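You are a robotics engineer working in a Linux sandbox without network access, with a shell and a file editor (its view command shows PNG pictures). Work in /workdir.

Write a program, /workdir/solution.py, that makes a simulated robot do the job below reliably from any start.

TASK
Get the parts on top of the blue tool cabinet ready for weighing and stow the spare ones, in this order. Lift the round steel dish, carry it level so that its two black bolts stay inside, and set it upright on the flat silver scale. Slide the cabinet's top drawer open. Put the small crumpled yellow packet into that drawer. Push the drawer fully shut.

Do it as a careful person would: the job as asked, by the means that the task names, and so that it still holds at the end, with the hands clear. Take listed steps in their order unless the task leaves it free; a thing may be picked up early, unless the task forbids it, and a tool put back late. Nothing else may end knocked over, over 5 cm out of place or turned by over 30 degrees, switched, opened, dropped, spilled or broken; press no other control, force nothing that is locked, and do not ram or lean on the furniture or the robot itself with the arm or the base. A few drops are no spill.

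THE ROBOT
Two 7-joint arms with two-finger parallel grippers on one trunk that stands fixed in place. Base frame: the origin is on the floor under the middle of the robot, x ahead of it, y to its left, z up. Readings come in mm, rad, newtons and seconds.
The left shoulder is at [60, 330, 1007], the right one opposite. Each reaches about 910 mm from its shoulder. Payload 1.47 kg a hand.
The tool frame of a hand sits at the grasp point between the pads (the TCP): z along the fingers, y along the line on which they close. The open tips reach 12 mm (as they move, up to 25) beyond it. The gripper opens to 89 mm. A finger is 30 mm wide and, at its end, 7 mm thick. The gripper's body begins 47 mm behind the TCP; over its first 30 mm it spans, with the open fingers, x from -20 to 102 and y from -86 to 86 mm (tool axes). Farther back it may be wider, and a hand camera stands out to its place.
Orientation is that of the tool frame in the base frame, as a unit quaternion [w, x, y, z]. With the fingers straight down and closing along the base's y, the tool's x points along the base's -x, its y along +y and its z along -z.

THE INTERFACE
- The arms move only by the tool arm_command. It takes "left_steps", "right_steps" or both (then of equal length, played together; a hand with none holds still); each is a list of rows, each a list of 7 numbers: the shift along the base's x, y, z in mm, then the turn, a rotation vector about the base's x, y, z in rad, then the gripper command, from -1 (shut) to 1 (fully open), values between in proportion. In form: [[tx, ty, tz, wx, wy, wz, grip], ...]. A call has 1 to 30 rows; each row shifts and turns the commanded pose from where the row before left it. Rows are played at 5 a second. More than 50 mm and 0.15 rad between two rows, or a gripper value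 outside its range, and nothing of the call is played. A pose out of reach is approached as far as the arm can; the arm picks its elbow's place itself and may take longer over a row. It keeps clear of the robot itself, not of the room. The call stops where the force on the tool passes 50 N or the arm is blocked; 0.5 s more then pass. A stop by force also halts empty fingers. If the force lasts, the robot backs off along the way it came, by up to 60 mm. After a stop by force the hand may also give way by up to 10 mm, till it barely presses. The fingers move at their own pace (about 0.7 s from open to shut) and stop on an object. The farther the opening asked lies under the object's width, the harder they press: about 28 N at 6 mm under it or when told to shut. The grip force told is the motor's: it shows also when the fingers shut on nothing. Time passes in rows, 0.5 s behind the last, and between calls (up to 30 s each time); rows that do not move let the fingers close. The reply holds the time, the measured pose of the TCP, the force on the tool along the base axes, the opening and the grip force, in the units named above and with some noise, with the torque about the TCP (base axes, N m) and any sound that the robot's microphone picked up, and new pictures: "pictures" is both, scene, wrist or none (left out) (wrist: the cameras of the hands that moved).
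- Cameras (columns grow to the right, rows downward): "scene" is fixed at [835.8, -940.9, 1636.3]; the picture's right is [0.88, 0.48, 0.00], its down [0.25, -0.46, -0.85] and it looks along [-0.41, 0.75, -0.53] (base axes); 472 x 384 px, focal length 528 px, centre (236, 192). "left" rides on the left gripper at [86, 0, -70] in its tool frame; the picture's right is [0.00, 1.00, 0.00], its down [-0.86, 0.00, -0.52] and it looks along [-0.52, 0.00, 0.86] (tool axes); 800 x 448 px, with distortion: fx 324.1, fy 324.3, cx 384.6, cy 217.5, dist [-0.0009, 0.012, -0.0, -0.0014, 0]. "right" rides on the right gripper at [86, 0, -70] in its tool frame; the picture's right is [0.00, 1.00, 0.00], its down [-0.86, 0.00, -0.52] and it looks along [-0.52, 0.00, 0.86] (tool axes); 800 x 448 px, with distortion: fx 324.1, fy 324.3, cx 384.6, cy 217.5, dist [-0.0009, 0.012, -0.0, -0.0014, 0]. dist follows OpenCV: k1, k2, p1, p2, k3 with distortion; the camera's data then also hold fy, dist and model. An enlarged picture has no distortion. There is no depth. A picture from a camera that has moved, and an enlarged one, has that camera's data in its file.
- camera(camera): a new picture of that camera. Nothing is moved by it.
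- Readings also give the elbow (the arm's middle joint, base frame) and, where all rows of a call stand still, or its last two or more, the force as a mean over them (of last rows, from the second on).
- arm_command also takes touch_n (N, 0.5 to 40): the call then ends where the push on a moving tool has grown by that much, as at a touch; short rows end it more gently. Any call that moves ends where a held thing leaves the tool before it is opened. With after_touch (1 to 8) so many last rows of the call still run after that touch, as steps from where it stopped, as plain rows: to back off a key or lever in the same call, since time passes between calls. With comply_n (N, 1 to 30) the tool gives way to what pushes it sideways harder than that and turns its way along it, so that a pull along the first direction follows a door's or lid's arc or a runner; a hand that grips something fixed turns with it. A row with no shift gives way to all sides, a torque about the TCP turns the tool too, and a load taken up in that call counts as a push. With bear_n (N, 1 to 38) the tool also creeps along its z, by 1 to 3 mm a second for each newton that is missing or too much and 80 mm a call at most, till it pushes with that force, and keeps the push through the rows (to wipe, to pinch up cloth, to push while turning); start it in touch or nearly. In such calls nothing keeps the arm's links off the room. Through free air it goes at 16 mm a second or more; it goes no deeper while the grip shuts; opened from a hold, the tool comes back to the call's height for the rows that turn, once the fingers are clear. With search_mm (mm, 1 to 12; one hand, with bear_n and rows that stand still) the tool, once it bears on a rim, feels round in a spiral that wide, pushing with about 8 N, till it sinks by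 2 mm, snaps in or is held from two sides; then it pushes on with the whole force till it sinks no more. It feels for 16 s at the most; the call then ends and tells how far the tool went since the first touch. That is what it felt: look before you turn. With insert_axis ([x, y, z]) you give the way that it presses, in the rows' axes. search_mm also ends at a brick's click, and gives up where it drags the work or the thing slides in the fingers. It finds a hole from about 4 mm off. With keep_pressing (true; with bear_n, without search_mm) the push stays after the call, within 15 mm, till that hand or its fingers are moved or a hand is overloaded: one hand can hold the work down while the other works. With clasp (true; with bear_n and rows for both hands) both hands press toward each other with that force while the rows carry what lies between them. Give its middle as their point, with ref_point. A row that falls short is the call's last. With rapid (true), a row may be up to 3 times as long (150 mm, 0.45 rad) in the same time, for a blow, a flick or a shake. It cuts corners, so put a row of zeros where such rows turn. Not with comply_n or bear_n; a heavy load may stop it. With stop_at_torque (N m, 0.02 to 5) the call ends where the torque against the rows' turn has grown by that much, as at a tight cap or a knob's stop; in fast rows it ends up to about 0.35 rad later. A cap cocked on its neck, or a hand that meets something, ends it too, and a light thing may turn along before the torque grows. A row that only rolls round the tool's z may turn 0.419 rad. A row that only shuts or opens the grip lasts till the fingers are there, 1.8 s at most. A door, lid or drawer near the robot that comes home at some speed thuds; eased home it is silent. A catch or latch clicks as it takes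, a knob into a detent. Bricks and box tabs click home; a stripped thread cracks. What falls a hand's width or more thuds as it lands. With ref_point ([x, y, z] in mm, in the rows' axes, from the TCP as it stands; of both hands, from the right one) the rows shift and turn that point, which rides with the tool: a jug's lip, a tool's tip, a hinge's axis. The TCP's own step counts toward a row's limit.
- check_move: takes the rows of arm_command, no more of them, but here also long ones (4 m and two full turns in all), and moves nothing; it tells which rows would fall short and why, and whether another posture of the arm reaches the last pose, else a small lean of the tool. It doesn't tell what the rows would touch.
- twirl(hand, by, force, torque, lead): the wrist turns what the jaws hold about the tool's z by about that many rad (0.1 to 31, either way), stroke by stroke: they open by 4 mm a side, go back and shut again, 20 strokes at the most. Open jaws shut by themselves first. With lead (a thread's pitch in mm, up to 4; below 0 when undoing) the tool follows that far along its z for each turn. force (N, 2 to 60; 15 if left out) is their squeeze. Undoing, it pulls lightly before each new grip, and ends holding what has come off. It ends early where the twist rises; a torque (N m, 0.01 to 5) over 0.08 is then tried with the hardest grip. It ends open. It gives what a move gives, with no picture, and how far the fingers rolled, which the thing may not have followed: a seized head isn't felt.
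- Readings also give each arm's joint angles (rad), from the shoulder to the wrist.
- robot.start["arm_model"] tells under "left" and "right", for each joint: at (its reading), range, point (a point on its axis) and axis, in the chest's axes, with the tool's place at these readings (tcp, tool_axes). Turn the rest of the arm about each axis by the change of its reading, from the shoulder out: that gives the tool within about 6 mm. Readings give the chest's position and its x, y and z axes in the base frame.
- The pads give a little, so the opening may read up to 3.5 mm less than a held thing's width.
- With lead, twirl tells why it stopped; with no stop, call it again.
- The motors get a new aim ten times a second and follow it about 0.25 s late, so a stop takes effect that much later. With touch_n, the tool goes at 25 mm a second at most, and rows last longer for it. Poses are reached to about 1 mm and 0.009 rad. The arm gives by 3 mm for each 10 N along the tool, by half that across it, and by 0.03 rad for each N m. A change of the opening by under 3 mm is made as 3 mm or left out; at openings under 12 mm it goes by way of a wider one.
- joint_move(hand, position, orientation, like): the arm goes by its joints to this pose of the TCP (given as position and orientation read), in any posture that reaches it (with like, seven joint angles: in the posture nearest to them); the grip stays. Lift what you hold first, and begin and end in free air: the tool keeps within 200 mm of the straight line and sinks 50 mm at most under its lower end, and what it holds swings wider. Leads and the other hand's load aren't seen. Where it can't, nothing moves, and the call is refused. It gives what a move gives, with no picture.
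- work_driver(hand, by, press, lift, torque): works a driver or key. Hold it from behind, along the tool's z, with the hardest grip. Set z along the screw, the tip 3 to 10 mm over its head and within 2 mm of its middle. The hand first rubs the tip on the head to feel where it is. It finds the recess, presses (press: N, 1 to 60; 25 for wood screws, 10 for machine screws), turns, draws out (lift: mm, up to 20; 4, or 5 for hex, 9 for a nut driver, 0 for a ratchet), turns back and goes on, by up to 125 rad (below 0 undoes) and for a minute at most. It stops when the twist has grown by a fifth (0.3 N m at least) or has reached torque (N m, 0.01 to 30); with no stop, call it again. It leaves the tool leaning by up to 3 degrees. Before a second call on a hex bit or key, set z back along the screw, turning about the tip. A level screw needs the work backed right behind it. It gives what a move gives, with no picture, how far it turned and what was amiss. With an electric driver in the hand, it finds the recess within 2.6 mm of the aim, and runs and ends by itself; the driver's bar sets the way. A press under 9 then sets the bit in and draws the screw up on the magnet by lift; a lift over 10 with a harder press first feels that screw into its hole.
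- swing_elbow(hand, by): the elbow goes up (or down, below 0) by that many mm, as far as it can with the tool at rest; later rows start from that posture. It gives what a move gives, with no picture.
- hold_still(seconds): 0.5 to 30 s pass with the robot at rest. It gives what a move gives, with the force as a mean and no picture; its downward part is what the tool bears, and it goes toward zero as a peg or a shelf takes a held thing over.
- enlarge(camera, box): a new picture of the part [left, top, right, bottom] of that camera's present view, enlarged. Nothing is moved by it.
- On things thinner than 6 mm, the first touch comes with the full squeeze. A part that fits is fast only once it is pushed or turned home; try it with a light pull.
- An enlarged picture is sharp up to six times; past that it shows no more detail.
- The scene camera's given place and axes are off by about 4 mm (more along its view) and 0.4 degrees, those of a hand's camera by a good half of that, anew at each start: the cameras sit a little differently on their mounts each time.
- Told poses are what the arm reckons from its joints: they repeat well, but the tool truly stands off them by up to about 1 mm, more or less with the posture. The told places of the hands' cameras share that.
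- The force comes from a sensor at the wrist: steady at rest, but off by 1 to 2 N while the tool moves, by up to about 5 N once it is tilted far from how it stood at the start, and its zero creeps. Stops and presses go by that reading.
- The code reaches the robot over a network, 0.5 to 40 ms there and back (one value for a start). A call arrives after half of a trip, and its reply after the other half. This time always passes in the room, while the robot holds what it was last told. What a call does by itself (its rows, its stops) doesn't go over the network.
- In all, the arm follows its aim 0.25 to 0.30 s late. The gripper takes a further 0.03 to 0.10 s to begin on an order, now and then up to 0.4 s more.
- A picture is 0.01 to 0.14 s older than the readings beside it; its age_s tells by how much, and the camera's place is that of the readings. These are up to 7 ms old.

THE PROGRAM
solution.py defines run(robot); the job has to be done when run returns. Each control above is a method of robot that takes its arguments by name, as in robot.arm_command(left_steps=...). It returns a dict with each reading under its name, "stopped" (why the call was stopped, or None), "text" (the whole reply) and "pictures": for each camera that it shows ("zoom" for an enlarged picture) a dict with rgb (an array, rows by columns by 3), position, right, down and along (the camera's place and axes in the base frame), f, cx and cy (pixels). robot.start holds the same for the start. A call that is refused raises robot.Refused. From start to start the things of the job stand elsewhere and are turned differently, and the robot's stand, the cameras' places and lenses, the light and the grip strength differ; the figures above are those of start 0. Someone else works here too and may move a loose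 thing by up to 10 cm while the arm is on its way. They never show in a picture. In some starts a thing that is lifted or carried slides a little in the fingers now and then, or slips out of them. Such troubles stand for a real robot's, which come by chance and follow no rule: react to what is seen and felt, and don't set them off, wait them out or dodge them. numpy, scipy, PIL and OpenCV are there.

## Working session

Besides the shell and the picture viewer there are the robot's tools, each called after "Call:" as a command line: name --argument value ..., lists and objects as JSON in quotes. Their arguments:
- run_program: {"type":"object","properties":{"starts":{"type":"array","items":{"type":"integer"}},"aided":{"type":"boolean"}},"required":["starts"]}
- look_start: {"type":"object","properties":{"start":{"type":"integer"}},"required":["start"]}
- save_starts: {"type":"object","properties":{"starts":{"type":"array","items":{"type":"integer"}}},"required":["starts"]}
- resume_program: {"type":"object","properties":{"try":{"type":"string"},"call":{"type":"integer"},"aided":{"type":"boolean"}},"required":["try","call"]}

Start 0 reads:
time: 0.0
left_position: [362.0, 150.5, 1223.2]
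left_orientation: [0.0, -0.001, 1.0, 0.0]
left_contact_force: [0.0, 0.0, 0.0]
left_moment: [0.0, 0.0, 0.0]
left_gripper_width: 88.8
left_grip_force: 0.0
left_joint angles: [1.126, -0.33, -0.422, 1.585, -0.138, 1.857, -2.457]
left_elbow: [58.0, 384.1, 1299.9]
right_position: [340.3, -193.1, 1265.0]
right_orientation: [0.001, 0.0, 1.0, -0.001]
right_contact_force: [0.0, 0.0, 0.0]
right_moment: [0.0, 0.0, 0.0]
right_gripper_width: 88.8
right_grip_force: 0.0
right_joint angles: [1.239, -0.403, -0.487, 1.475, -0.208, 2.019, -2.447]
right_elbow: [60.1, -406.1, 1295.0]
chest position: [0.0, -0.0, 1007.0]
chest axes: [[1.0, 0.0, 0.0], [0.0, 1.0, 0.0], [0.0, 0.0, 1.0]]
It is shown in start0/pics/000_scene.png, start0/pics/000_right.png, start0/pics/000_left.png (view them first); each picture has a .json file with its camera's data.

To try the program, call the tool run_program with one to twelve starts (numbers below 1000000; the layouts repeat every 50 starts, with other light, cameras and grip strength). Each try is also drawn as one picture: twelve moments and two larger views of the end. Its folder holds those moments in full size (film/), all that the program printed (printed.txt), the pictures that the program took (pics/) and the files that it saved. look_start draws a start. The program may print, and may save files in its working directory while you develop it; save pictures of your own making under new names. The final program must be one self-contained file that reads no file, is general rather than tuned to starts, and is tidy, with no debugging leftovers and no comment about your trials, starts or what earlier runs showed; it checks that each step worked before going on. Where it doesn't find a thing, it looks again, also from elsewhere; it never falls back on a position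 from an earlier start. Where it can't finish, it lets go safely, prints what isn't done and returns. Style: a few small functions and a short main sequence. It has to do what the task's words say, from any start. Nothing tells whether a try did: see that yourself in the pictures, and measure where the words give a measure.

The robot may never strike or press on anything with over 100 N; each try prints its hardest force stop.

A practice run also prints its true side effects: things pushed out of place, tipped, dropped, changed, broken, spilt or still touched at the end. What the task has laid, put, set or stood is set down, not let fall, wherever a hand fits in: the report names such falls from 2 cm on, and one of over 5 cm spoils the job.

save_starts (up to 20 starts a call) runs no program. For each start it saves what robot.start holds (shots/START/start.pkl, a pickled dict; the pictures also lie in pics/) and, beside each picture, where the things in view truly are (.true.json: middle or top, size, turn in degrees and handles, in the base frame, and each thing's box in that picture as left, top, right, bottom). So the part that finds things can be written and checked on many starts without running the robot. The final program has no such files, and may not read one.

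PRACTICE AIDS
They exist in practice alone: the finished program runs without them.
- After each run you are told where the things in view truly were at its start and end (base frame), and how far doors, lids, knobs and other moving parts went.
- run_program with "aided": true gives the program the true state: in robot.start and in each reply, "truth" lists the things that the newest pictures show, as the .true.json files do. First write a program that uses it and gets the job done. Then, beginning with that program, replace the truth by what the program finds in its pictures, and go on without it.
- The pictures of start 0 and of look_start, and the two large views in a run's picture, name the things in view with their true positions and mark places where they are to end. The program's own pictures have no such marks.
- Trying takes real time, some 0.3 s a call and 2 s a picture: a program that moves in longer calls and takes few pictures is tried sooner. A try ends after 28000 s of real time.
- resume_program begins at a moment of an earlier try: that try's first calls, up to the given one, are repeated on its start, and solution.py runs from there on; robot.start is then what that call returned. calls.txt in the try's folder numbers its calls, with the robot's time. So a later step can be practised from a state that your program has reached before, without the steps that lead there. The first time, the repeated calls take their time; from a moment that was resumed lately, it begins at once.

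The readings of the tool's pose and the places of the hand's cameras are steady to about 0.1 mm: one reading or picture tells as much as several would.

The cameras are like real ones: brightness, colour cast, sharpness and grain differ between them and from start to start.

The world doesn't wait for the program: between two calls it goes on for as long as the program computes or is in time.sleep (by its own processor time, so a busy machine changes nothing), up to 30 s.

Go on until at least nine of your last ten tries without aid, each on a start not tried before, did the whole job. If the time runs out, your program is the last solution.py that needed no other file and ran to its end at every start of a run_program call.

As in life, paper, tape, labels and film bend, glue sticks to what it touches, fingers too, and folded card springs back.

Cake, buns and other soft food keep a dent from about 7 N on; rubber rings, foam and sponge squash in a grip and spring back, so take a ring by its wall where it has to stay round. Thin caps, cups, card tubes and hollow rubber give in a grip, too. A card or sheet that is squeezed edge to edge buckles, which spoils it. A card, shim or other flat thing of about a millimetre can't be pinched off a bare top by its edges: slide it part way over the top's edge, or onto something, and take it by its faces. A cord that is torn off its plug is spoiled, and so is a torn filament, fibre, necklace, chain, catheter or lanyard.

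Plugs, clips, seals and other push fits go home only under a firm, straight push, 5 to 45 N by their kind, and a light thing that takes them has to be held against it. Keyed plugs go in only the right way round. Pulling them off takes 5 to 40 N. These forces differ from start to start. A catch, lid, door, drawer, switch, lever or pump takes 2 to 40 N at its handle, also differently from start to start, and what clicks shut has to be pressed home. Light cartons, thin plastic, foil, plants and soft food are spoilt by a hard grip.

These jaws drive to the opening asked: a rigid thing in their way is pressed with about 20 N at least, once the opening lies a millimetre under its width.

```bash
cd /workdir; ls -laR . | head -50; cat start0/pics/*.json; nproc; free -g; python3 -c "import cv2, scipy, numpy; print(cv2.__version__, scipy.__version__, numpy.__version__)"; pip list 2>/dev/null
```

```text
.:
total 16
drwxr-xr-x  4 agent agent 4096 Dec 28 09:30 .
drwxr-xr-x 22 root  root  4096 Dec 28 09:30 ..
drwxr-xr-x  2 agent agent 4096 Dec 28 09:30 pics
drwxr-xr-x  3 agent agent 4096 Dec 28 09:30 start0

./pics:
total 8
drwxr-xr-x 2 agent agent 4096 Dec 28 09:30 .
drwxr-xr-x 4 agent agent 4096 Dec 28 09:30 ..

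./start0:
total 12
drwxr-xr-x 3 agent agent 4096 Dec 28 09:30 .
drwxr-xr-x 4 agent agent 4096 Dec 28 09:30 ..
drwxr-xr-x 2 agent agent 4096 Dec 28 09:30 pics

./start0/pics:
total 1116
drwxr-xr-x 2 agent agent   4096 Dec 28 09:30 .
drwxr-xr-x 3 agent agent   4096 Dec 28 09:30 ..
-rw-r--r-- 1 agent agent    270 Jan  1  1970 000_left.json
-rw-r--r-- 1 agent agent 458469 Jan  1  1970 000_left.png
-rw-r--r-- 1 agent agent    272 Jan  1  1970 000_right.json
-rw-r--r-- 1 agent agent 393023 Jan  1  1970 000_right.png
-rw-r--r-- 1 agent agent    195 Jan  1  1970 000_scene.json
-rw-r--r-- 1 agent agent 268547 Jan  1  1970 000_scene.png
{"position": [276.9, 148.8, 1292.5], "right": [-0.0021, 1.0, -0.0008], "down": [0.8554, 0.0022, 0.5179], "along": [0.5179, 0.0004, -0.8554], "f": 324.1, "cx": 384.6, "cy": 217.5, "fy": 324.3, "dist": [-0.0009, 0.012, -0.0, -0.0014, 0], "model": "radial", "age_s": 0.028}{"position": [254.3, -192.9, 1335.7], "right": [-0.0006, 1.0, -0.0018], "down": [0.8543, 0.0015, 0.5197], "along": [0.5197, -0.0013, -0.8543], "f": 324.1, "cx": 384.6, "cy": 217.5, "fy": 324.3, "dist": [-0.0009, 0.012, -0.0, -0.0014, 0], "model": "radial", "age_s": 0.037}{"position": [835.8, -940.9, 1636.3], "right": [0.8761, 0.4822, 0.0], "down": [0.2531, -0.4599, -0.8511], "along": [-0.4104, 0.7456, -0.525], "f": 527.5, "cx": 236.0, "cy": 192.0, "age_s": 0.037}2
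               total        used        free      shared  buff/cache   available
Mem:               3           0           3           0           0           3
Swap:              0           0           0
4.12.0 1.16.1 2.3.5
```

View /workdir/start0/pics/000_scene.png

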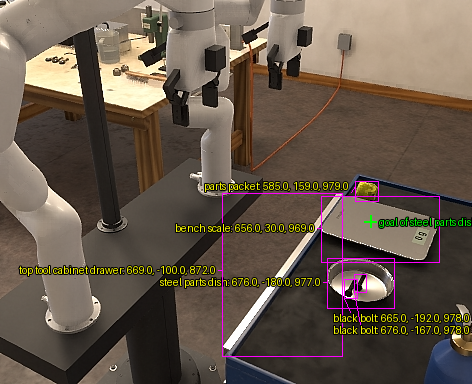

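View /workdir/start0/pics/000_right.png

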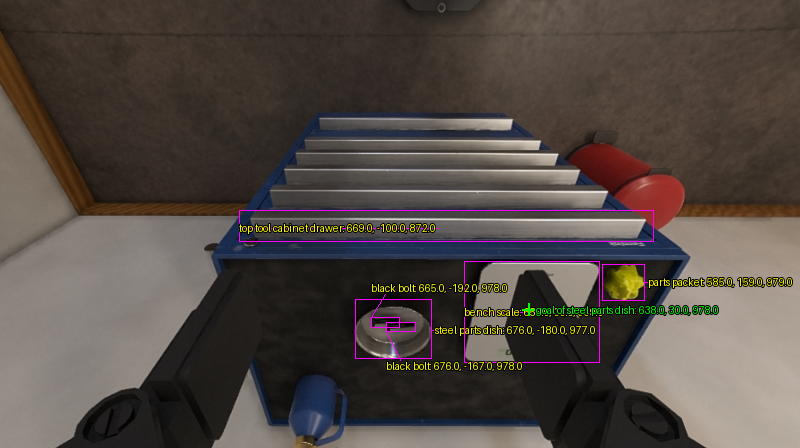

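View /workdir/start0/pics/000_left.png

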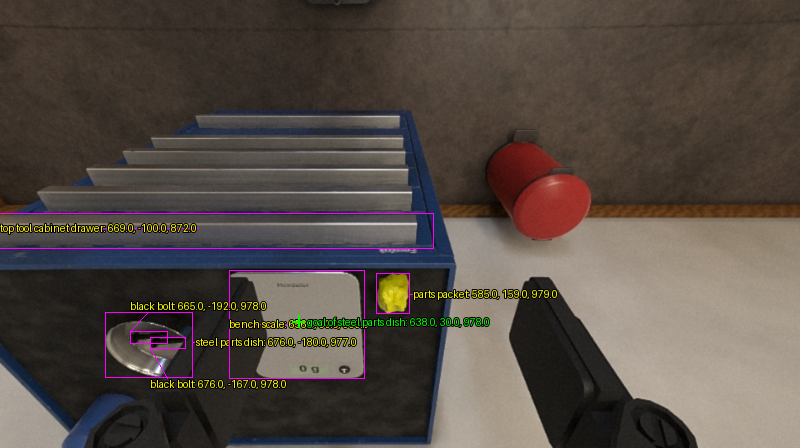

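Call:
save_starts --starts '[0,1,2,3,4,5,6,7,8,9,10,11,12,13,14,15,16,17,18,19]'

```text
shots/0: start.pkl, pics/000_scene.true.json, pics/000_right.true.json, pics/000_left.true.json
shots/1: start.pkl, pics/000_scene.true.json, pics/000_right.true.json, pics/000_left.true.json
shots/2: start.pkl, pics/000_scene.true.json, pics/000_right.true.json, pics/000_left.true.json
shots/3: start.pkl, pics/000_scene.true.json, pics/000_right.true.json, pics/000_left.true.json
shots/4: start.pkl, pics/000_scene.true.json, pics/000_right.true.json, pics/000_left.true.json
shots/5: start.pkl, pics/000_scene.true.json, pics/000_right.true.json, pics/000_left.true.json
shots/6: start.pkl, pics/000_scene.true.json, pics/000_right.true.json, pics/000_left.true.json
shots/7: start.pkl, pics/000_scene.true.json, pics/000_right.true.json, pics/000_left.true.json
shots/8: start.pkl, pics/000_scene.true.json, pics/000_right.true.json, pics/000_left.true.json
shots/9: start.pkl, pics/000_scene.true.json, pics/000_right.true.json, pics/000_left.true.json
shots/10: start.pkl, pics/000_scene.true.json, pics/000_right.true.json, pics/000_left.true.json
shots/11: start.pkl, pics/000_scene.true.json, pics/000_right.true.json, pics/000_left.true.json
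shots/12: start.pkl, pics/000_scene.true.json, pics/000_right.true.json, pics/000_left.true.json
shots/13: start.pkl, pics/000_scene.true.json, pics/000_right.true.json, pics/000_left.true.json
shots/14: start.pkl, pics/000_scene.true.json, pics/000_right.true.json, pics/000_left.true.json
shots/15: start.pkl, pics/000_scene.true.json, pics/000_right.true.json, pics/000_left.true.json
shots/16: start.pkl, pics/000_scene.true.json, pics/000_right.true.json, pics/000_left.true.json
shots/17: start.pkl, pics/000_scene.true.json, pics/000_right.true.json, pics/000_left.true.json
shots/18: start.pkl, pics/000_scene.true.json, pics/000_right.true.json, pics/000_left.true.json
shots/19: start.pkl, pics/000_scene.true.json, pics/000_right.true.json, pics/000_left.true.json
```

```bash
cd /workdir; ls -R shots/0; for f in shots/0/pics/*.true.json; do echo $f; cat $f; echo; done; python3 -c "
import pickle
d=pickle.load(open('shots/0/start.pkl','rb'))
for k,v in d.items():
    if k=='pictures':
        for c,p in v.items():
            print(c,{kk:(vv if kk!='rgb' else vv.shape) for kk,vv in p.items()})
    else: print(k, repr(v))
"
```

```text
shots/0:
pics
start.pkl

shots/0/pics:
000_left.json
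000_left.png
000_left.true.json
000_right.json
000_right.png
000_right.true.json
000_scene.json
000_scene.png
000_scene.true.json
shots/0/pics/000_left.true.json
{"time_s": 0.0, "things": [{"name": "steel parts dish", "centre": [676.0, -180.0, 977.0], "size": [120.0, 117.0, 34.0], "yaw": 90.0, "tilt": 0, "foot_top_z": [960.0, 994.0], "box": [105, 312, 192, 377]}, {"name": "bench scale pan", "top": [638.0, 30.0, 978.0], "size": [146.0, 140.0], "yaw": 90.0}, {"name": "top tool cabinet drawer", "centre": [669.0, -100.0, 872.0], "handles": [[506.0, -100.0, 912.0]], "moves": "slides", "axis": [-1.0, 0.0, 0.0], "now": 0.0, "shut_open": [0.0, 375.0], "box": [-37, 213, 433, 248]}, {"name": "parts packet", "centre": [585.0, 159.0, 979.0], "size": [44.0, 52.0, 38.0], "yaw": 92.0, "tilt": 0, "foot_top_z": [960.0, 998.0], "box": [376, 273, 409, 313]}, {"name": "bench scale", "centre": [656.0, 30.0, 969.0], "size": [170.0, 220.0, 18.0], "yaw": 90.0, "tilt": 0, "foot_top_z": [960.0, 978.0], "box": [229, 270, 364, 378]}, {"name": "black bolt", "centre": [665.0, -192.0, 978.0], "size": [46.0, 16.0, 14.0], "yaw": 92.0, "tilt": 0, "foot_top_z": [971.0, 985.0], "box": [130, 331, 167, 343]}, {"name": "black bolt", "centre": [676.0, -167.0, 978.0], "size": [46.0, 16.0, 14.0], "yaw": 92.0, "tilt": 0, "foot_top_z": [971.0, 985.0], "box": [150, 337, 185, 348]}]}
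shots/0/pics/000_right.true.json
{"time_s": 0.0, "things": [{"name": "steel parts dish", "centre": [676.0, -180.0, 977.0], "size": [120.0, 117.0, 34.0], "yaw": 90.0, "tilt": 0, "foot_top_z": [960.0, 994.0], "box": [355, 299, 431, 358]}, {"name": "bench scale pan", "top": [638.0, 30.0, 978.0], "size": [146.0, 140.0], "yaw": 90.0}, {"name": "top tool cabinet drawer", "centre": [669.0, -100.0, 872.0], "handles": [[506.0, -100.0, 912.0]], "moves": "slides", "axis": [-1.0, 0.0, 0.0], "now": 0.0, "shut_open": [0.0, 375.0], "box": [239, 210, 653, 241]}, {"name": "parts packet", "centre": [585.0, 159.0, 979.0], "size": [44.0, 52.0, 38.0], "yaw": 92.0, "tilt": 0, "foot_top_z": [960.0, 998.0], "box": [602, 264, 644, 300]}, {"name": "bench scale", "centre": [656.0, 30.0, 969.0], "size": [170.0, 220.0, 18.0], "yaw": 90.0, "tilt": 0, "foot_top_z": [960.0, 978.0], "box": [464, 261, 599, 362]}, {"name": "black bolt", "centre": [665.0, -192.0, 978.0], "size": [46.0, 16.0, 14.0], "yaw": 92.0, "tilt": 0, "foot_top_z": [971.0, 985.0], "box": [371, 317, 399, 327]}, {"name": "black bolt", "centre": [676.0, -167.0, 978.0], "size": [46.0, 16.0, 14.0], "yaw": 92.0, "tilt": 0, "foot_top_z": [971.0, 985.0], "box": [386, 322, 415, 331]}]}
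shots/0/pics/000_scene.true.json
{"time_s": 0.0, "things": [{"name": "steel parts dish", "centre": [676.0, -180.0, 977.0], "size": [120.0, 117.0, 34.0], "yaw": 90.0, "tilt": 0, "foot_top_z": [960.0, 994.0], "box": [327, 258, 394, 308]}, {"name": "bench scale pan", "top": [638.0, 30.0, 978.0], "size": [146.0, 140.0], "yaw": 90.0}, {"name": "top tool cabinet drawer", "centre": [669.0, -100.0, 872.0], "handles": [[506.0, -100.0, 912.0]], "moves": "slides", "axis": [-1.0, 0.0, 0.0], "now": 0.0, "shut_open": [0.0, 375.0], "box": [222, 193, 342, 356]}, {"name": "parts packet", "centre": [585.0, 159.0, 979.0], "size": [44.0, 52.0, 38.0], "yaw": 92.0, "tilt": 0, "foot_top_z": [960.0, 998.0], "box": [355, 181, 378, 201]}, {"name": "bench scale", "centre": [656.0, 30.0, 969.0], "size": [170.0, 220.0, 18.0], "yaw": 90.0, "tilt": 0, "foot_top_z": [960.0, 978.0], "box": [321, 196, 439, 262]}, {"name": "black bolt", "centre": [665.0, -192.0, 978.0], "size": [46.0, 16.0, 14.0], "yaw": 92.0, "tilt": 0, "foot_top_z": [971.0, 985.0], "box": [344, 279, 357, 298]}, {"name": "black bolt", "centre": [676.0, -167.0, 978.0], "size": [46.0, 16.0, 14.0], "yaw": 92.0, "tilt": 0, "foot_top_z": [971.0, 985.0], "box": [354, 274, 366, 292]}]}
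stopped None
text 'time: 0.0\nleft_position: [362.0, 150.5, 1223.2]\nleft_orientation: [0.0, -0.001, 1.0, 0.0]\nleft_contact_force: [0.0, 0.0, 0.0]\nleft_moment: [0.0, 0.0, 0.0]\nleft_gripper_width: 88.8\nleft_grip_force: 0.0\nleft_joint angles: [1.126, -0.33, -0.422, 1.585, -0.138, 1.857, -2.457]\nleft_elbow: [58.0, 384.1, 1299.9]\nright_position: [340.3, -193.1, 1265.0]\nright_orientation: [0.001, 0.0, 1.0, -0.001]\nright_contact_force: [0.0, 0.0, 0.0]\nright_moment: [0.0, 0.0, 0.0]\nright_gripper_width: 88.8\nright_grip_force: 0.0\nright_joint angles: [1.239, -0.403, -0.487, 1.475, -0.208, 2.019, -2.447]\nright_elbow: [60.1, -406.1, 1295.0]\nchest position: [0.0, -0.0, 1007.0]\nchest axes: [[1.0, 0.0, 0.0], [0.0, 1.0, 0.0], [0.0, 0.0, 1.0]]'
time 0.0
left_position [362.0, 150.5, 1223.2]
left_orientation [0.0, -0.001, 1.0, 0.0]
left_contact_force [0.0, 0.0, 0.0]
left_moment [0.0, 0.0, 0.0]
left_gripper_width 88.8
left_grip_force 0.0
left_joint angles [1.126, -0.33, -0.422, 1.585, -0.138, 1.857, -2.457]
left_elbow [58.0, 384.1, 1299.9]
right_position [340.3, -193.1, 1265.0]
right_orientation [0.001, 0.0, 1.0, -0.001]
right_contact_force [0.0, 0.0, 0.0]
right_moment [0.0, 0.0, 0.0]
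right_gripper_width 88.8
right_grip_force 0.0
right_joint angles [1.239, -0.403, -0.487, 1.475, -0.208, 2.019, -2.447]
right_elbow [60.1, -406.1, 1295.0]
chest position [0.0, -0.0, 1007.0]
chest axes [[1.0, 0.0, 0.0], [0.0, 1.0, 0.0], [0.0, 0.0, 1.0]]
scene {'position': array([ 835.8, -940.9, 1636.3]), 'right': array([0.8761, 0.4822, 0.    ]), 'down': array([ 0.2531, -0.4599, -0.8511]), 'along': array([-0.4104,  0.7456, -0.525 ]), 'f': 527.5, 'cx': 236.0, 'cy': 192.0, 'age_s': 0.037, 'rgb': (384, 472, 3)}
right {'position': array([ 254.3, -192.9, 1335.7]), 'right': array([-6.0e-04,  1.0e+00, -1.8e-03]), 'down': array([0.8543, 0.0015, 0.5197]), 'along': array([ 0.5197, -0.0013, -0.8543]), 'f': 324.1, 'cx': 384.6, 'cy': 217.5, 'fy': 324.3, 'dist': array([-0.0009,  0.012 , -0.    , -0.0014,  0.    ]), 'model': 'radial', 'age_s': 0.037, 'rgb': (448, 800, 3)}
left {'position': array([ 276.9,  148.8, 1292.5]), 'right': array([-2.1e-03,  1.0e+00, -8.0e-04]), 'down': array([0.8554, 0.0022, 0.5179]), 'along': array([ 5.179e-01,  4.000e-04, -8.554e-01]), 'f': 324.1, 'cx': 384.6, 'cy': 217.5, 'fy': 324.3, 'dist': array([-0.0009,  0.012 , -0.    , -0.0014,  0.    ]), 'model': 'radial', 'age_s': 0.028, 'rgb': (448, 800, 3)}
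arm_model {'left': {'at': [1.12504, -0.32952, -0.42307, 1.58406, -0.13875, 1.85651, -2.4576], 'range': [[-3.05433, 3.05433], [-2.02458, 2.05949], [-3.05433, 3.05433], [-0.05236, 3.15905], [-3.05433, 3.05433], [-1.65806, 3.10669], [-3.05433, 3.05433]], 'point': [[60.0, 330.0, 0.0], [60.0, 330.0, 0.0], [19.1, 415.5, 277.2], [58.1, 384.0, 292.7], [303.0, 198.6, 463.1], [303.0, 198.6, 463.1], [361.9, 150.6, 366.1]], 'axis': [[0.0, 0.0, -1.0], [0.9023, 0.4311, 0.0], [0.1395, -0.2919, -0.9462], [0.6553, 0.7436, -0.1328], [-0.7442, 0.6053, -0.2824], [0.631, 0.7758, -0.0002], [-0.0004, 0.0005, 1.0]], 'slides': [False, False, False, False, False, False, False], 'tcp': [362.0, 150.5, 216.3], 'tool_axes': [[-1.0, -0.0012, -0.0004], [-0.0012, 1.0, -0.0005], [0.0004, -0.0005, -1.0]]}, 'right': {'at': [1.23988, -0.40265, -0.48695, 1.47393, -0.20822, 2.01882, -2.44625], 'range': [[-3.05433, 3.05433], [-2.02458, 2.05949], [-3.05433, 3.05433], [-0.05236, 3.15905], [-3.05433, 3.05433], [-1.65806, 3.10669], [-3.05433, 3.05433]], 'point': [[60.0, -330.0, 0.0], [60.0, -330.0, 0.0], [22.7, -438.6, 269.6], [59.8, -406.2, 287.7], [281.4, -241.4, 504.7], [281.4, -241.4, 504.7], [340.0, -192.9, 407.7]], 'axis': [[0.0, 0.0, 1.0], [-0.9457, 0.3249, 0.0], [-0.1274, -0.3707, 0.92], [-0.6959, 0.6943, 0.1834], [0.6911, 0.5782, 0.4337], [-0.6406, 0.7679, -0.0029], [0.0023, -0.0018, -1.0]], 'slides': [False, False, False, False, False, False, False], 'tcp': [340.3, -193.2, 257.9], 'tool_axes': [[-1.0, 0.0002, -0.0023], [0.0002, 1.0, -0.0018], [0.0023, -0.0018, -1.0]]}}
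```

```bash
cd /workdir; cat > summ.py <<'E'
import json,glob,pickle,sys,os
for s in sorted(int(x) for x in os.listdir('shots')):
    th={}
    for c in ('scene','left','right'):
        for t in json.load(open(f'shots/{s}/pics/000_{c}.true.json'))['things']:
            th[t['name']]=t
    d=pickle.load(open(f'shots/{s}/start.pkl','rb'))
    g=lambda n,k:th.get(n,{}).get(k)
    i=lambda v:None if v is None else [int(x) for x in v]
    print(s,'dish',i(g('steel parts dish','centre')),i(g('steel parts dish','size')),'| scale',i(g('bench scale','centre')),i(g('bench scale','size')),g('bench scale','yaw'),'pan',i(g('bench scale pan','top')),'| pk',i(g('parts packet','centre')),i(g('parts packet','size')),g('parts packet','yaw'),'| h',i(g('top tool cabinet drawer','handles')[0]),g('top tool cabinet drawer','axis'),g('top tool cabinet drawer','shut_open'),'chest',d['chest position'][2], [k for k in th if k not in('steel parts dish','bench scale','bench scale pan','parts packet','top tool cabinet drawer','black bolt')])
E
python3 summ.py
cat > mont.py <<'E'
import sys,cv2,numpy as np
cam=sys.argv[1]; ss=[int(x) for x in sys.argv[2:]]
ims=[]
for s in ss:
    im=cv2.imread(f'shots/{s}/pics/000_{cam}.png'); 
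    if cam!='scene': im=cv2.resize(im,(600,336),interpolation=cv2.INTER_AREA)
    cv2.putText(im,str(s),(5,20),0,0.7,(0,255,0),2); ims.append(im)
n=4 if cam=='scene' else 3
while len(ims)%n: ims.append(ims[0]*0)
cv2.imwrite(f'/tmp/m_{cam}.png',np.vstack([np.hstack(ims[i:i+n]) for i in range(0,len(ims),n)]))
E
python3 mont.py scene 0 1 2 3 4 5 6 7 8 9 10 11; python3 mont.py right 0 1 2 3 4 5 6 7 8 9 10 11;python3 mont.py left 0 1 2 3 4 5 6 7 8 9 10 11
```

```text
0 dish [676, -180, 977] [120, 117, 34] | scale [656, 30, 969] [170, 220, 18] 90.0 pan [638, 30, 978] | pk [585, 159, 979] [44, 52, 38] 92.0 | h [506, -100, 912] [-1.0, 0.0, 0.0] [0.0, 375.0] chest 1007.0 []
1 dish [791, -130, 977] [120, 117, 34] | scale None None None pan [753, 80, 978] | pk [633, 252, 979] [44, 52, 38] 162.0 | h [556, -50, 912] [-1.0, 0.0, 0.0] [0.0, 375.0] chest 1006.9 []
2 dish [729, -130, 977] [120, 117, 34] | scale None None None pan [691, 80, 978] | pk [605, 231, 979] [44, 52, 38] 34.0 | h [506, -50, 912] [-1.0, 0.0, 0.0] [0.0, 375.0] chest 1007.0 []
3 dish [678, -80, 977] [120, 117, 34] | scale [658, 130, 969] [170, 220, 18] 90.0 pan [640, 130, 978] | pk [786, 271, 979] [44, 52, 38] 43.0 | h [506, 0, 912] [-1.0, 0.0, 0.0] [0.0, 375.0] chest 1007.0 ['bench scale tare button']
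4 dish [662, -180, 977] [120, 117, 34] | scale [645, 30, 969] [170, 220, 18] 90.0 pan [627, 30, 978] | pk [644, 202, 979] [44, 52, 38] 168.0 | h [506, -100, 912] [-1.0, 0.0, 0.0] [0.0, 375.0] chest 1007.0 ['bench scale tare button']
5 dish [677, -180, 977] [120, 117, 34] | scale [657, 30, 969] [170, 220, 18] 90.0 pan [639, 30, 978] | pk [821, 136, 979] [44, 52, 38] -33.0 | h [506, -100, 912] [-1.0, 0.0, 0.0] [0.0, 375.0] chest 1007.1 ['bench scale tare button']
6 dish [728, -180, 977] [120, 117, 34] | scale [708, 30, 969] [170, 220, 18] 90.0 pan [690, 30, 978] | pk [850, 206, 979] [44, 52, 38] 165.0 | h [506, -100, 912] [-1.0, 0.0, 0.0] [0.0, 375.0] chest 1007.1 []
7 dish [734, -80, 977] [120, 117, 34] | scale None None None pan [696, 130, 978] | pk [663, 300, 979] [44, 52, 38] -113.0 | h [506, 0, 912] [-1.0, 0.0, 0.0] [0.0, 375.0] chest 1007.0 []
8 dish [526, 413, 977] [120, 117, 34] | scale [363, 547, 969] [170, 220, 18] 135.0 pan [351, 535, 978] | pk [337, 742, 979] [44, 52, 38] 64.0 | h [358, 358, 912] [-0.71, -0.71, 0.0] [0.0, 375.0] chest 1007.1 ['bench scale tare button']
9 dish [731, -80, 977] [120, 117, 34] | scale None None None pan [693, 130, 978] | pk [734, 274, 979] [44, 52, 38] -47.0 | h [506, 0, 912] [-1.0, 0.0, 0.0] [0.0, 375.0] chest 1006.9 []
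10 dish [502, -615, 977] [120, 117, 34] | scale [636, -453, 969] [170, 220, 18] 45.0 pan [624, -440, 978] | pk [837, -520, 979] [44, 52, 38] 79.0 | h [393, -393, 912] [-0.71, 0.71, 0.0] [0.0, 375.0] chest 1006.8 []
11 dish [729, -130, 977] [120, 117, 34] | scale [709, 80, 969] [170, 220, 18] 90.0 pan [691, 80, 978] | pk [572, 215, 979] [44, 52, 38] 32.0 | h [506, -50, 912] [-1.0, 0.0, 0.0] [0.0, 375.0] chest 1006.9 []
12 dish [662, -230, 977] [120, 117, 34] | scale [645, -20, 969] [170, 220, 18] 90.0 pan [627, -20, 978] | pk [661, 112, 979] [44, 52, 38] -7.0 | h [506, -150, 912] [-1.0, 0.0, 0.0] [0.0, 375.0] chest 1007.0 []
13 dish [663, -130, 977] [120, 117, 34] | scale [644, 80, 969] [170, 220, 18] 90.0 pan [626, 80, 978] | pk [694, 222, 979] [44, 52, 38] -106.0 | h [506, -50, 912] [-1.0, 0.0, 0.0] [0.0, 375.0] chest 1007.1 []
14 dish [728, -130, 977] [120, 117, 34] | scale None None None pan [690, 80, 978] | pk [866, 125, 979] [44, 52, 38] -16.0 | h [506, -50, 912] [-1.0, 0.0, 0.0] [0.0, 375.0] chest 1007.2 []
15 dish [673, -80, 977] [120, 117, 34] | scale [653, 130, 969] [170, 220, 18] 90.0 pan [635, 130, 978] | pk [718, 304, 979] [44, 52, 38] 36.0 | h [506, 0, 912] [-1.0, 0.0, 0.0] [0.0, 375.0] chest 1007.1 []
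16 dish [684, -180, 977] [120, 117, 34] | scale [664, 30, 969] [170, 220, 18] 90.0 pan [646, 30, 978] | pk [639, 165, 979] [44, 52, 38] 59.0 | h [506, -100, 912] [-1.0, 0.0, 0.0] [0.0, 375.0] chest 1007.0 ['bench scale tare button']
17 dish [681, -80, 977] [120, 117, 34] | scale [661, 130, 969] [170, 220, 18] 90.0 pan [643, 130, 978] | pk [732, 277, 979] [44, 52, 38] 86.0 | h [506, 0, 912] [-1.0, 0.0, 0.0] [0.0, 375.0] chest 1007.2 []
18 dish [667, -180, 977] [120, 117, 34] | scale [647, 30, 969] [170, 220, 18] 90.0 pan [629, 30, 978] | pk [572, 201, 979] [44, 52, 38] 159.0 | h [506, -100, 912] [-1.0, 0.0, 0.0] [0.0, 375.0] chest 1007.1 []
19 dish [735, -80, 977] [120, 117, 34] | scale [715, 130, 969] [170, 220, 18] 90.0 pan [697, 130, 978] | pk [875, 182, 979] [44, 52, 38] 174.0 | h [506, 0, 912] [-1.0, 0.0, 0.0] [0.0, 375.0] chest 1007.1 []
```

View /tmp/m_scene.png

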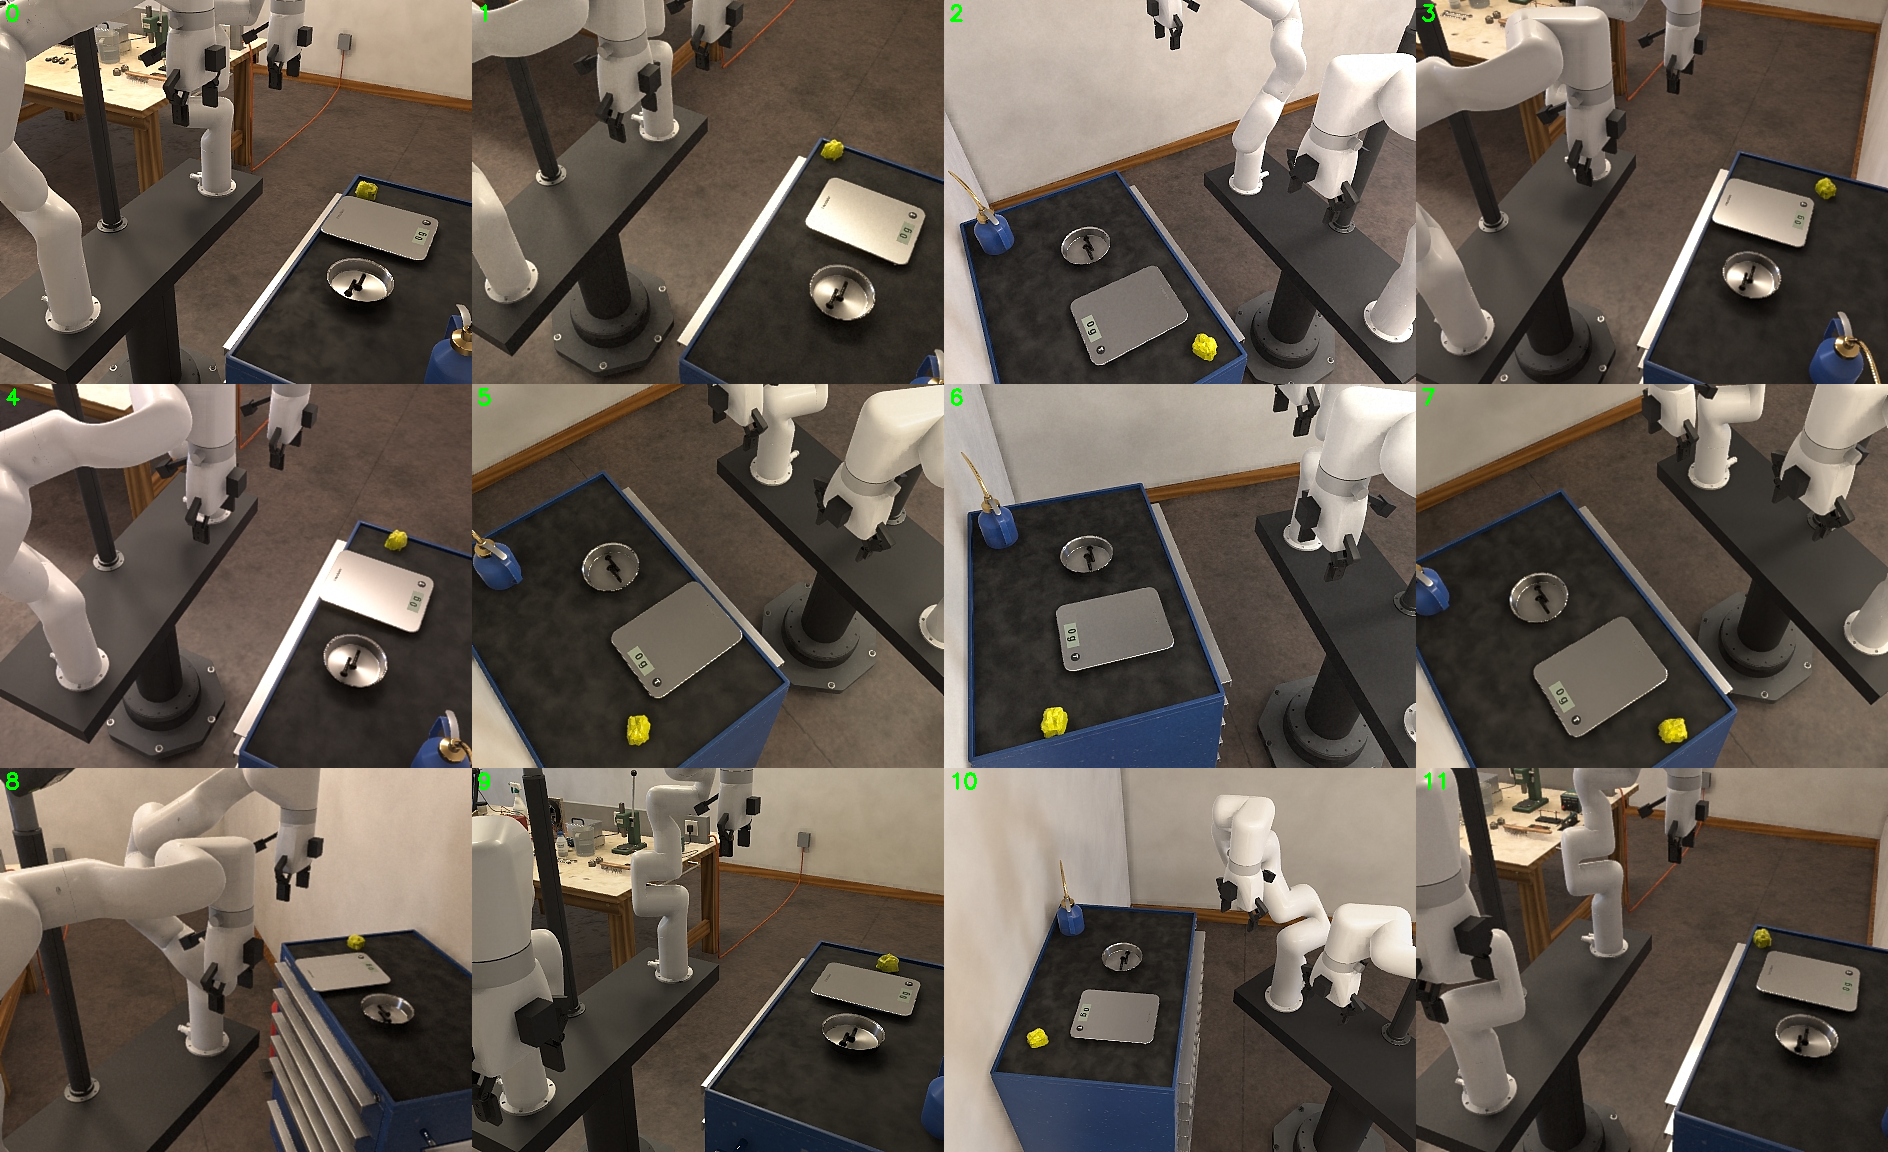

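View /tmp/m_right.png

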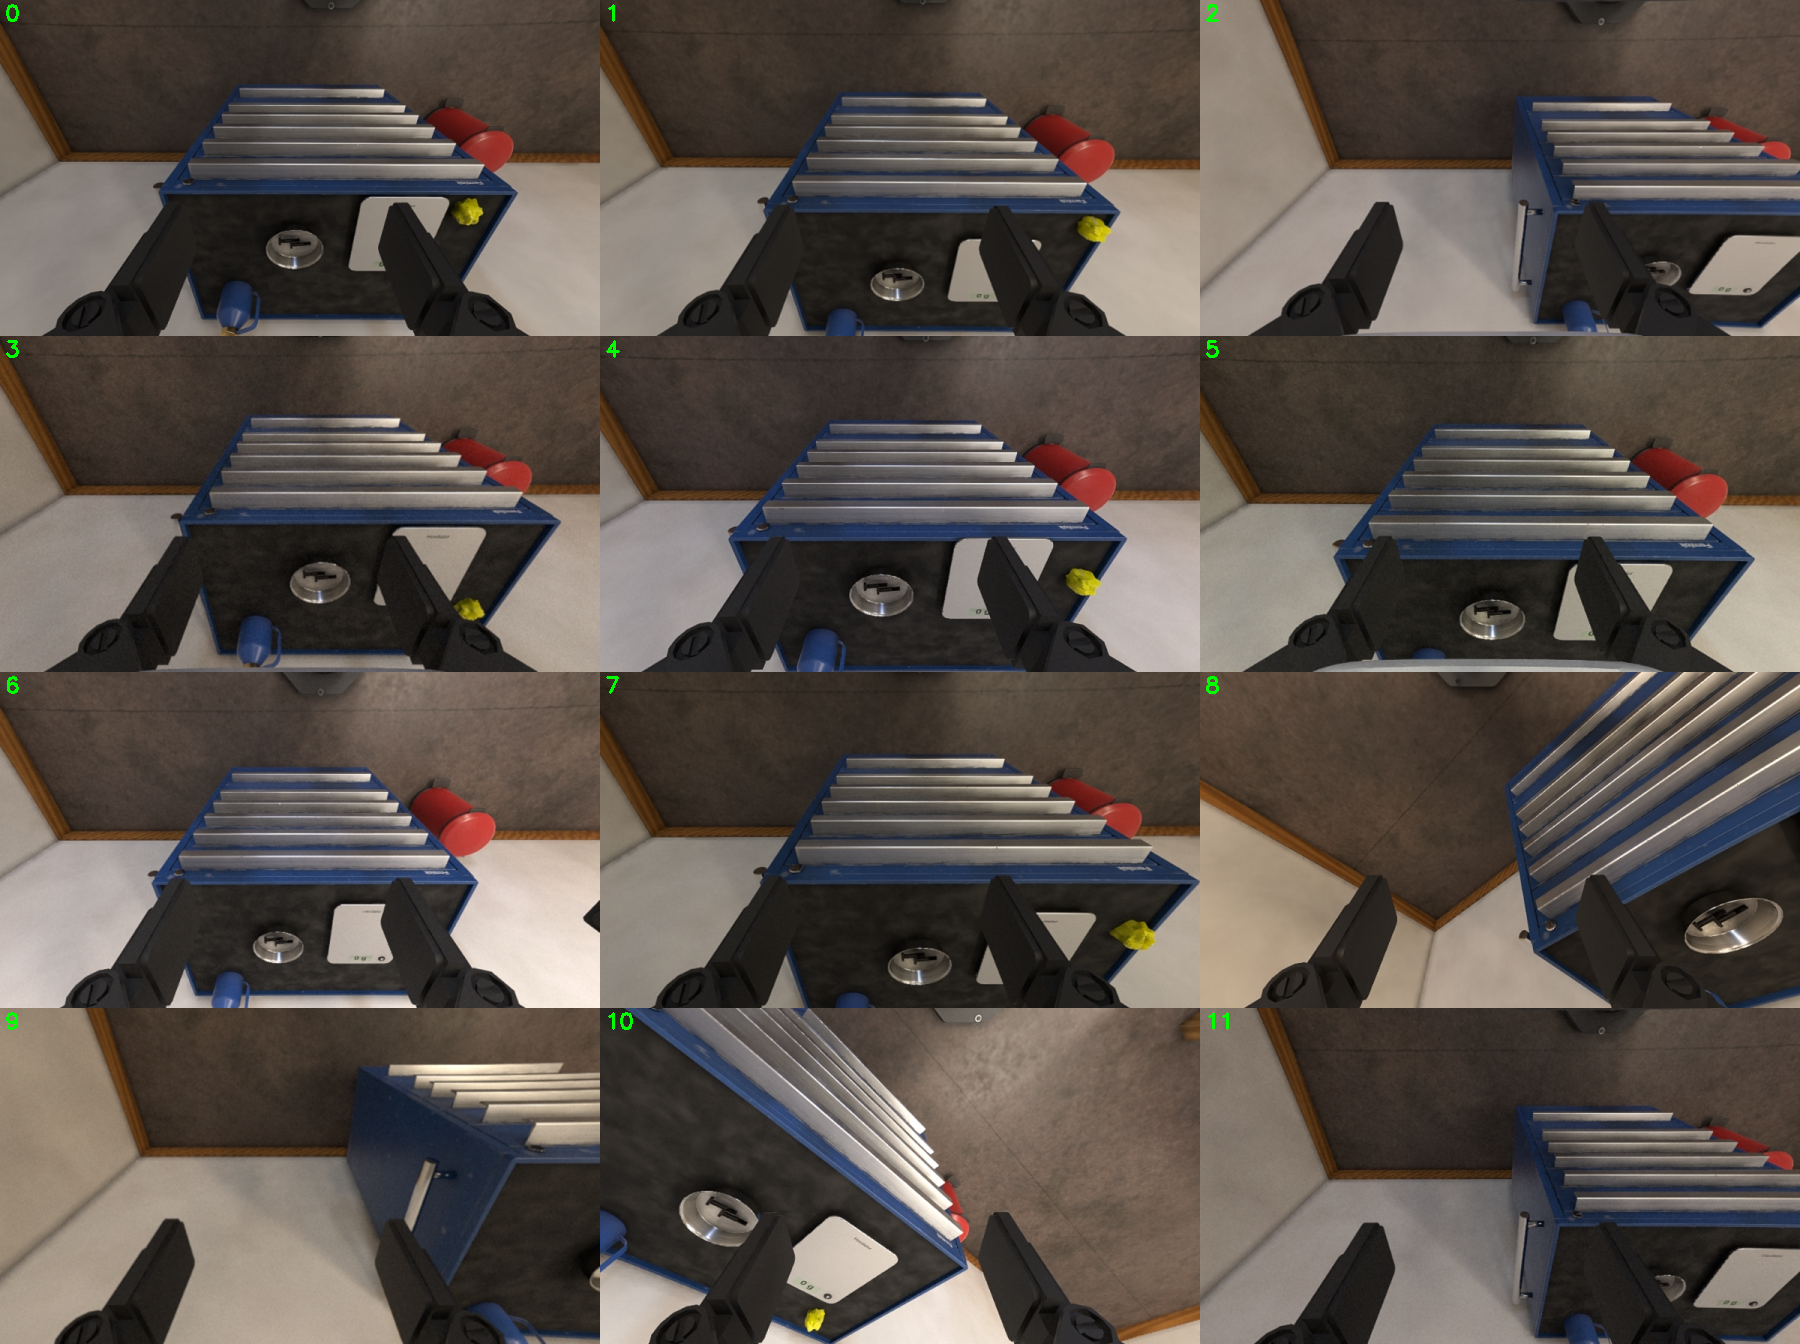

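Call:
save_starts --starts '[20,21,22,23,24,25,26,27,28,29,30,31,32,33,34,35,36,37,38,39]'

```text
shots/20: start.pkl, pics/000_scene.true.json, pics/000_right.true.json, pics/000_left.true.json
shots/21: start.pkl, pics/000_scene.true.json, pics/000_right.true.json, pics/000_left.true.json
shots/22: start.pkl, pics/000_scene.true.json, pics/000_right.true.json, pics/000_left.true.json
shots/23: start.pkl, pics/000_scene.true.json, pics/000_right.true.json, pics/000_left.true.json
shots/24: start.pkl, pics/000_scene.true.json, pics/000_right.true.json, pics/000_left.true.json
shots/25: start.pkl, pics/000_scene.true.json, pics/000_right.true.json, pics/000_left.true.json
shots/26: start.pkl, pics/000_scene.true.json, pics/000_right.true.json, pics/000_left.true.json
shots/27: start.pkl, pics/000_scene.true.json, pics/000_right.true.json, pics/000_left.true.json
shots/28: start.pkl, pics/000_scene.true.json, pics/000_right.true.json, pics/000_left.true.json
shots/29: start.pkl, pics/000_scene.true.json, pics/000_right.true.json, pics/000_left.true.json
shots/30: start.pkl, pics/000_scene.true.json, pics/000_right.true.json, pics/000_left.true.json
shots/31: start.pkl, pics/000_scene.true.json, pics/000_right.true.json, pics/000_left.true.json
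shots/32: start.pkl, pics/000_scene.true.json, pics/000_right.true.json, pics/000_left.true.json
shots/33: start.pkl, pics/000_scene.true.json, pics/000_right.true.json, pics/000_left.true.json
shots/34: start.pkl, pics/000_scene.true.json, pics/000_right.true.json, pics/000_left.true.json
shots/35: start.pkl, pics/000_scene.true.json, pics/000_right.true.json, pics/000_left.true.json
shots/36: start.pkl, pics/000_scene.true.json, pics/000_right.true.json, pics/000_left.true.json
shots/37: start.pkl, pics/000_scene.true.json, pics/000_right.true.json, pics/000_left.true.json
shots/38: start.pkl, pics/000_scene.true.json, pics/000_right.true.json, pics/000_left.true.json
shots/39: start.pkl, pics/000_scene.true.json, pics/000_right.true.json, pics/000_left.true.json
```

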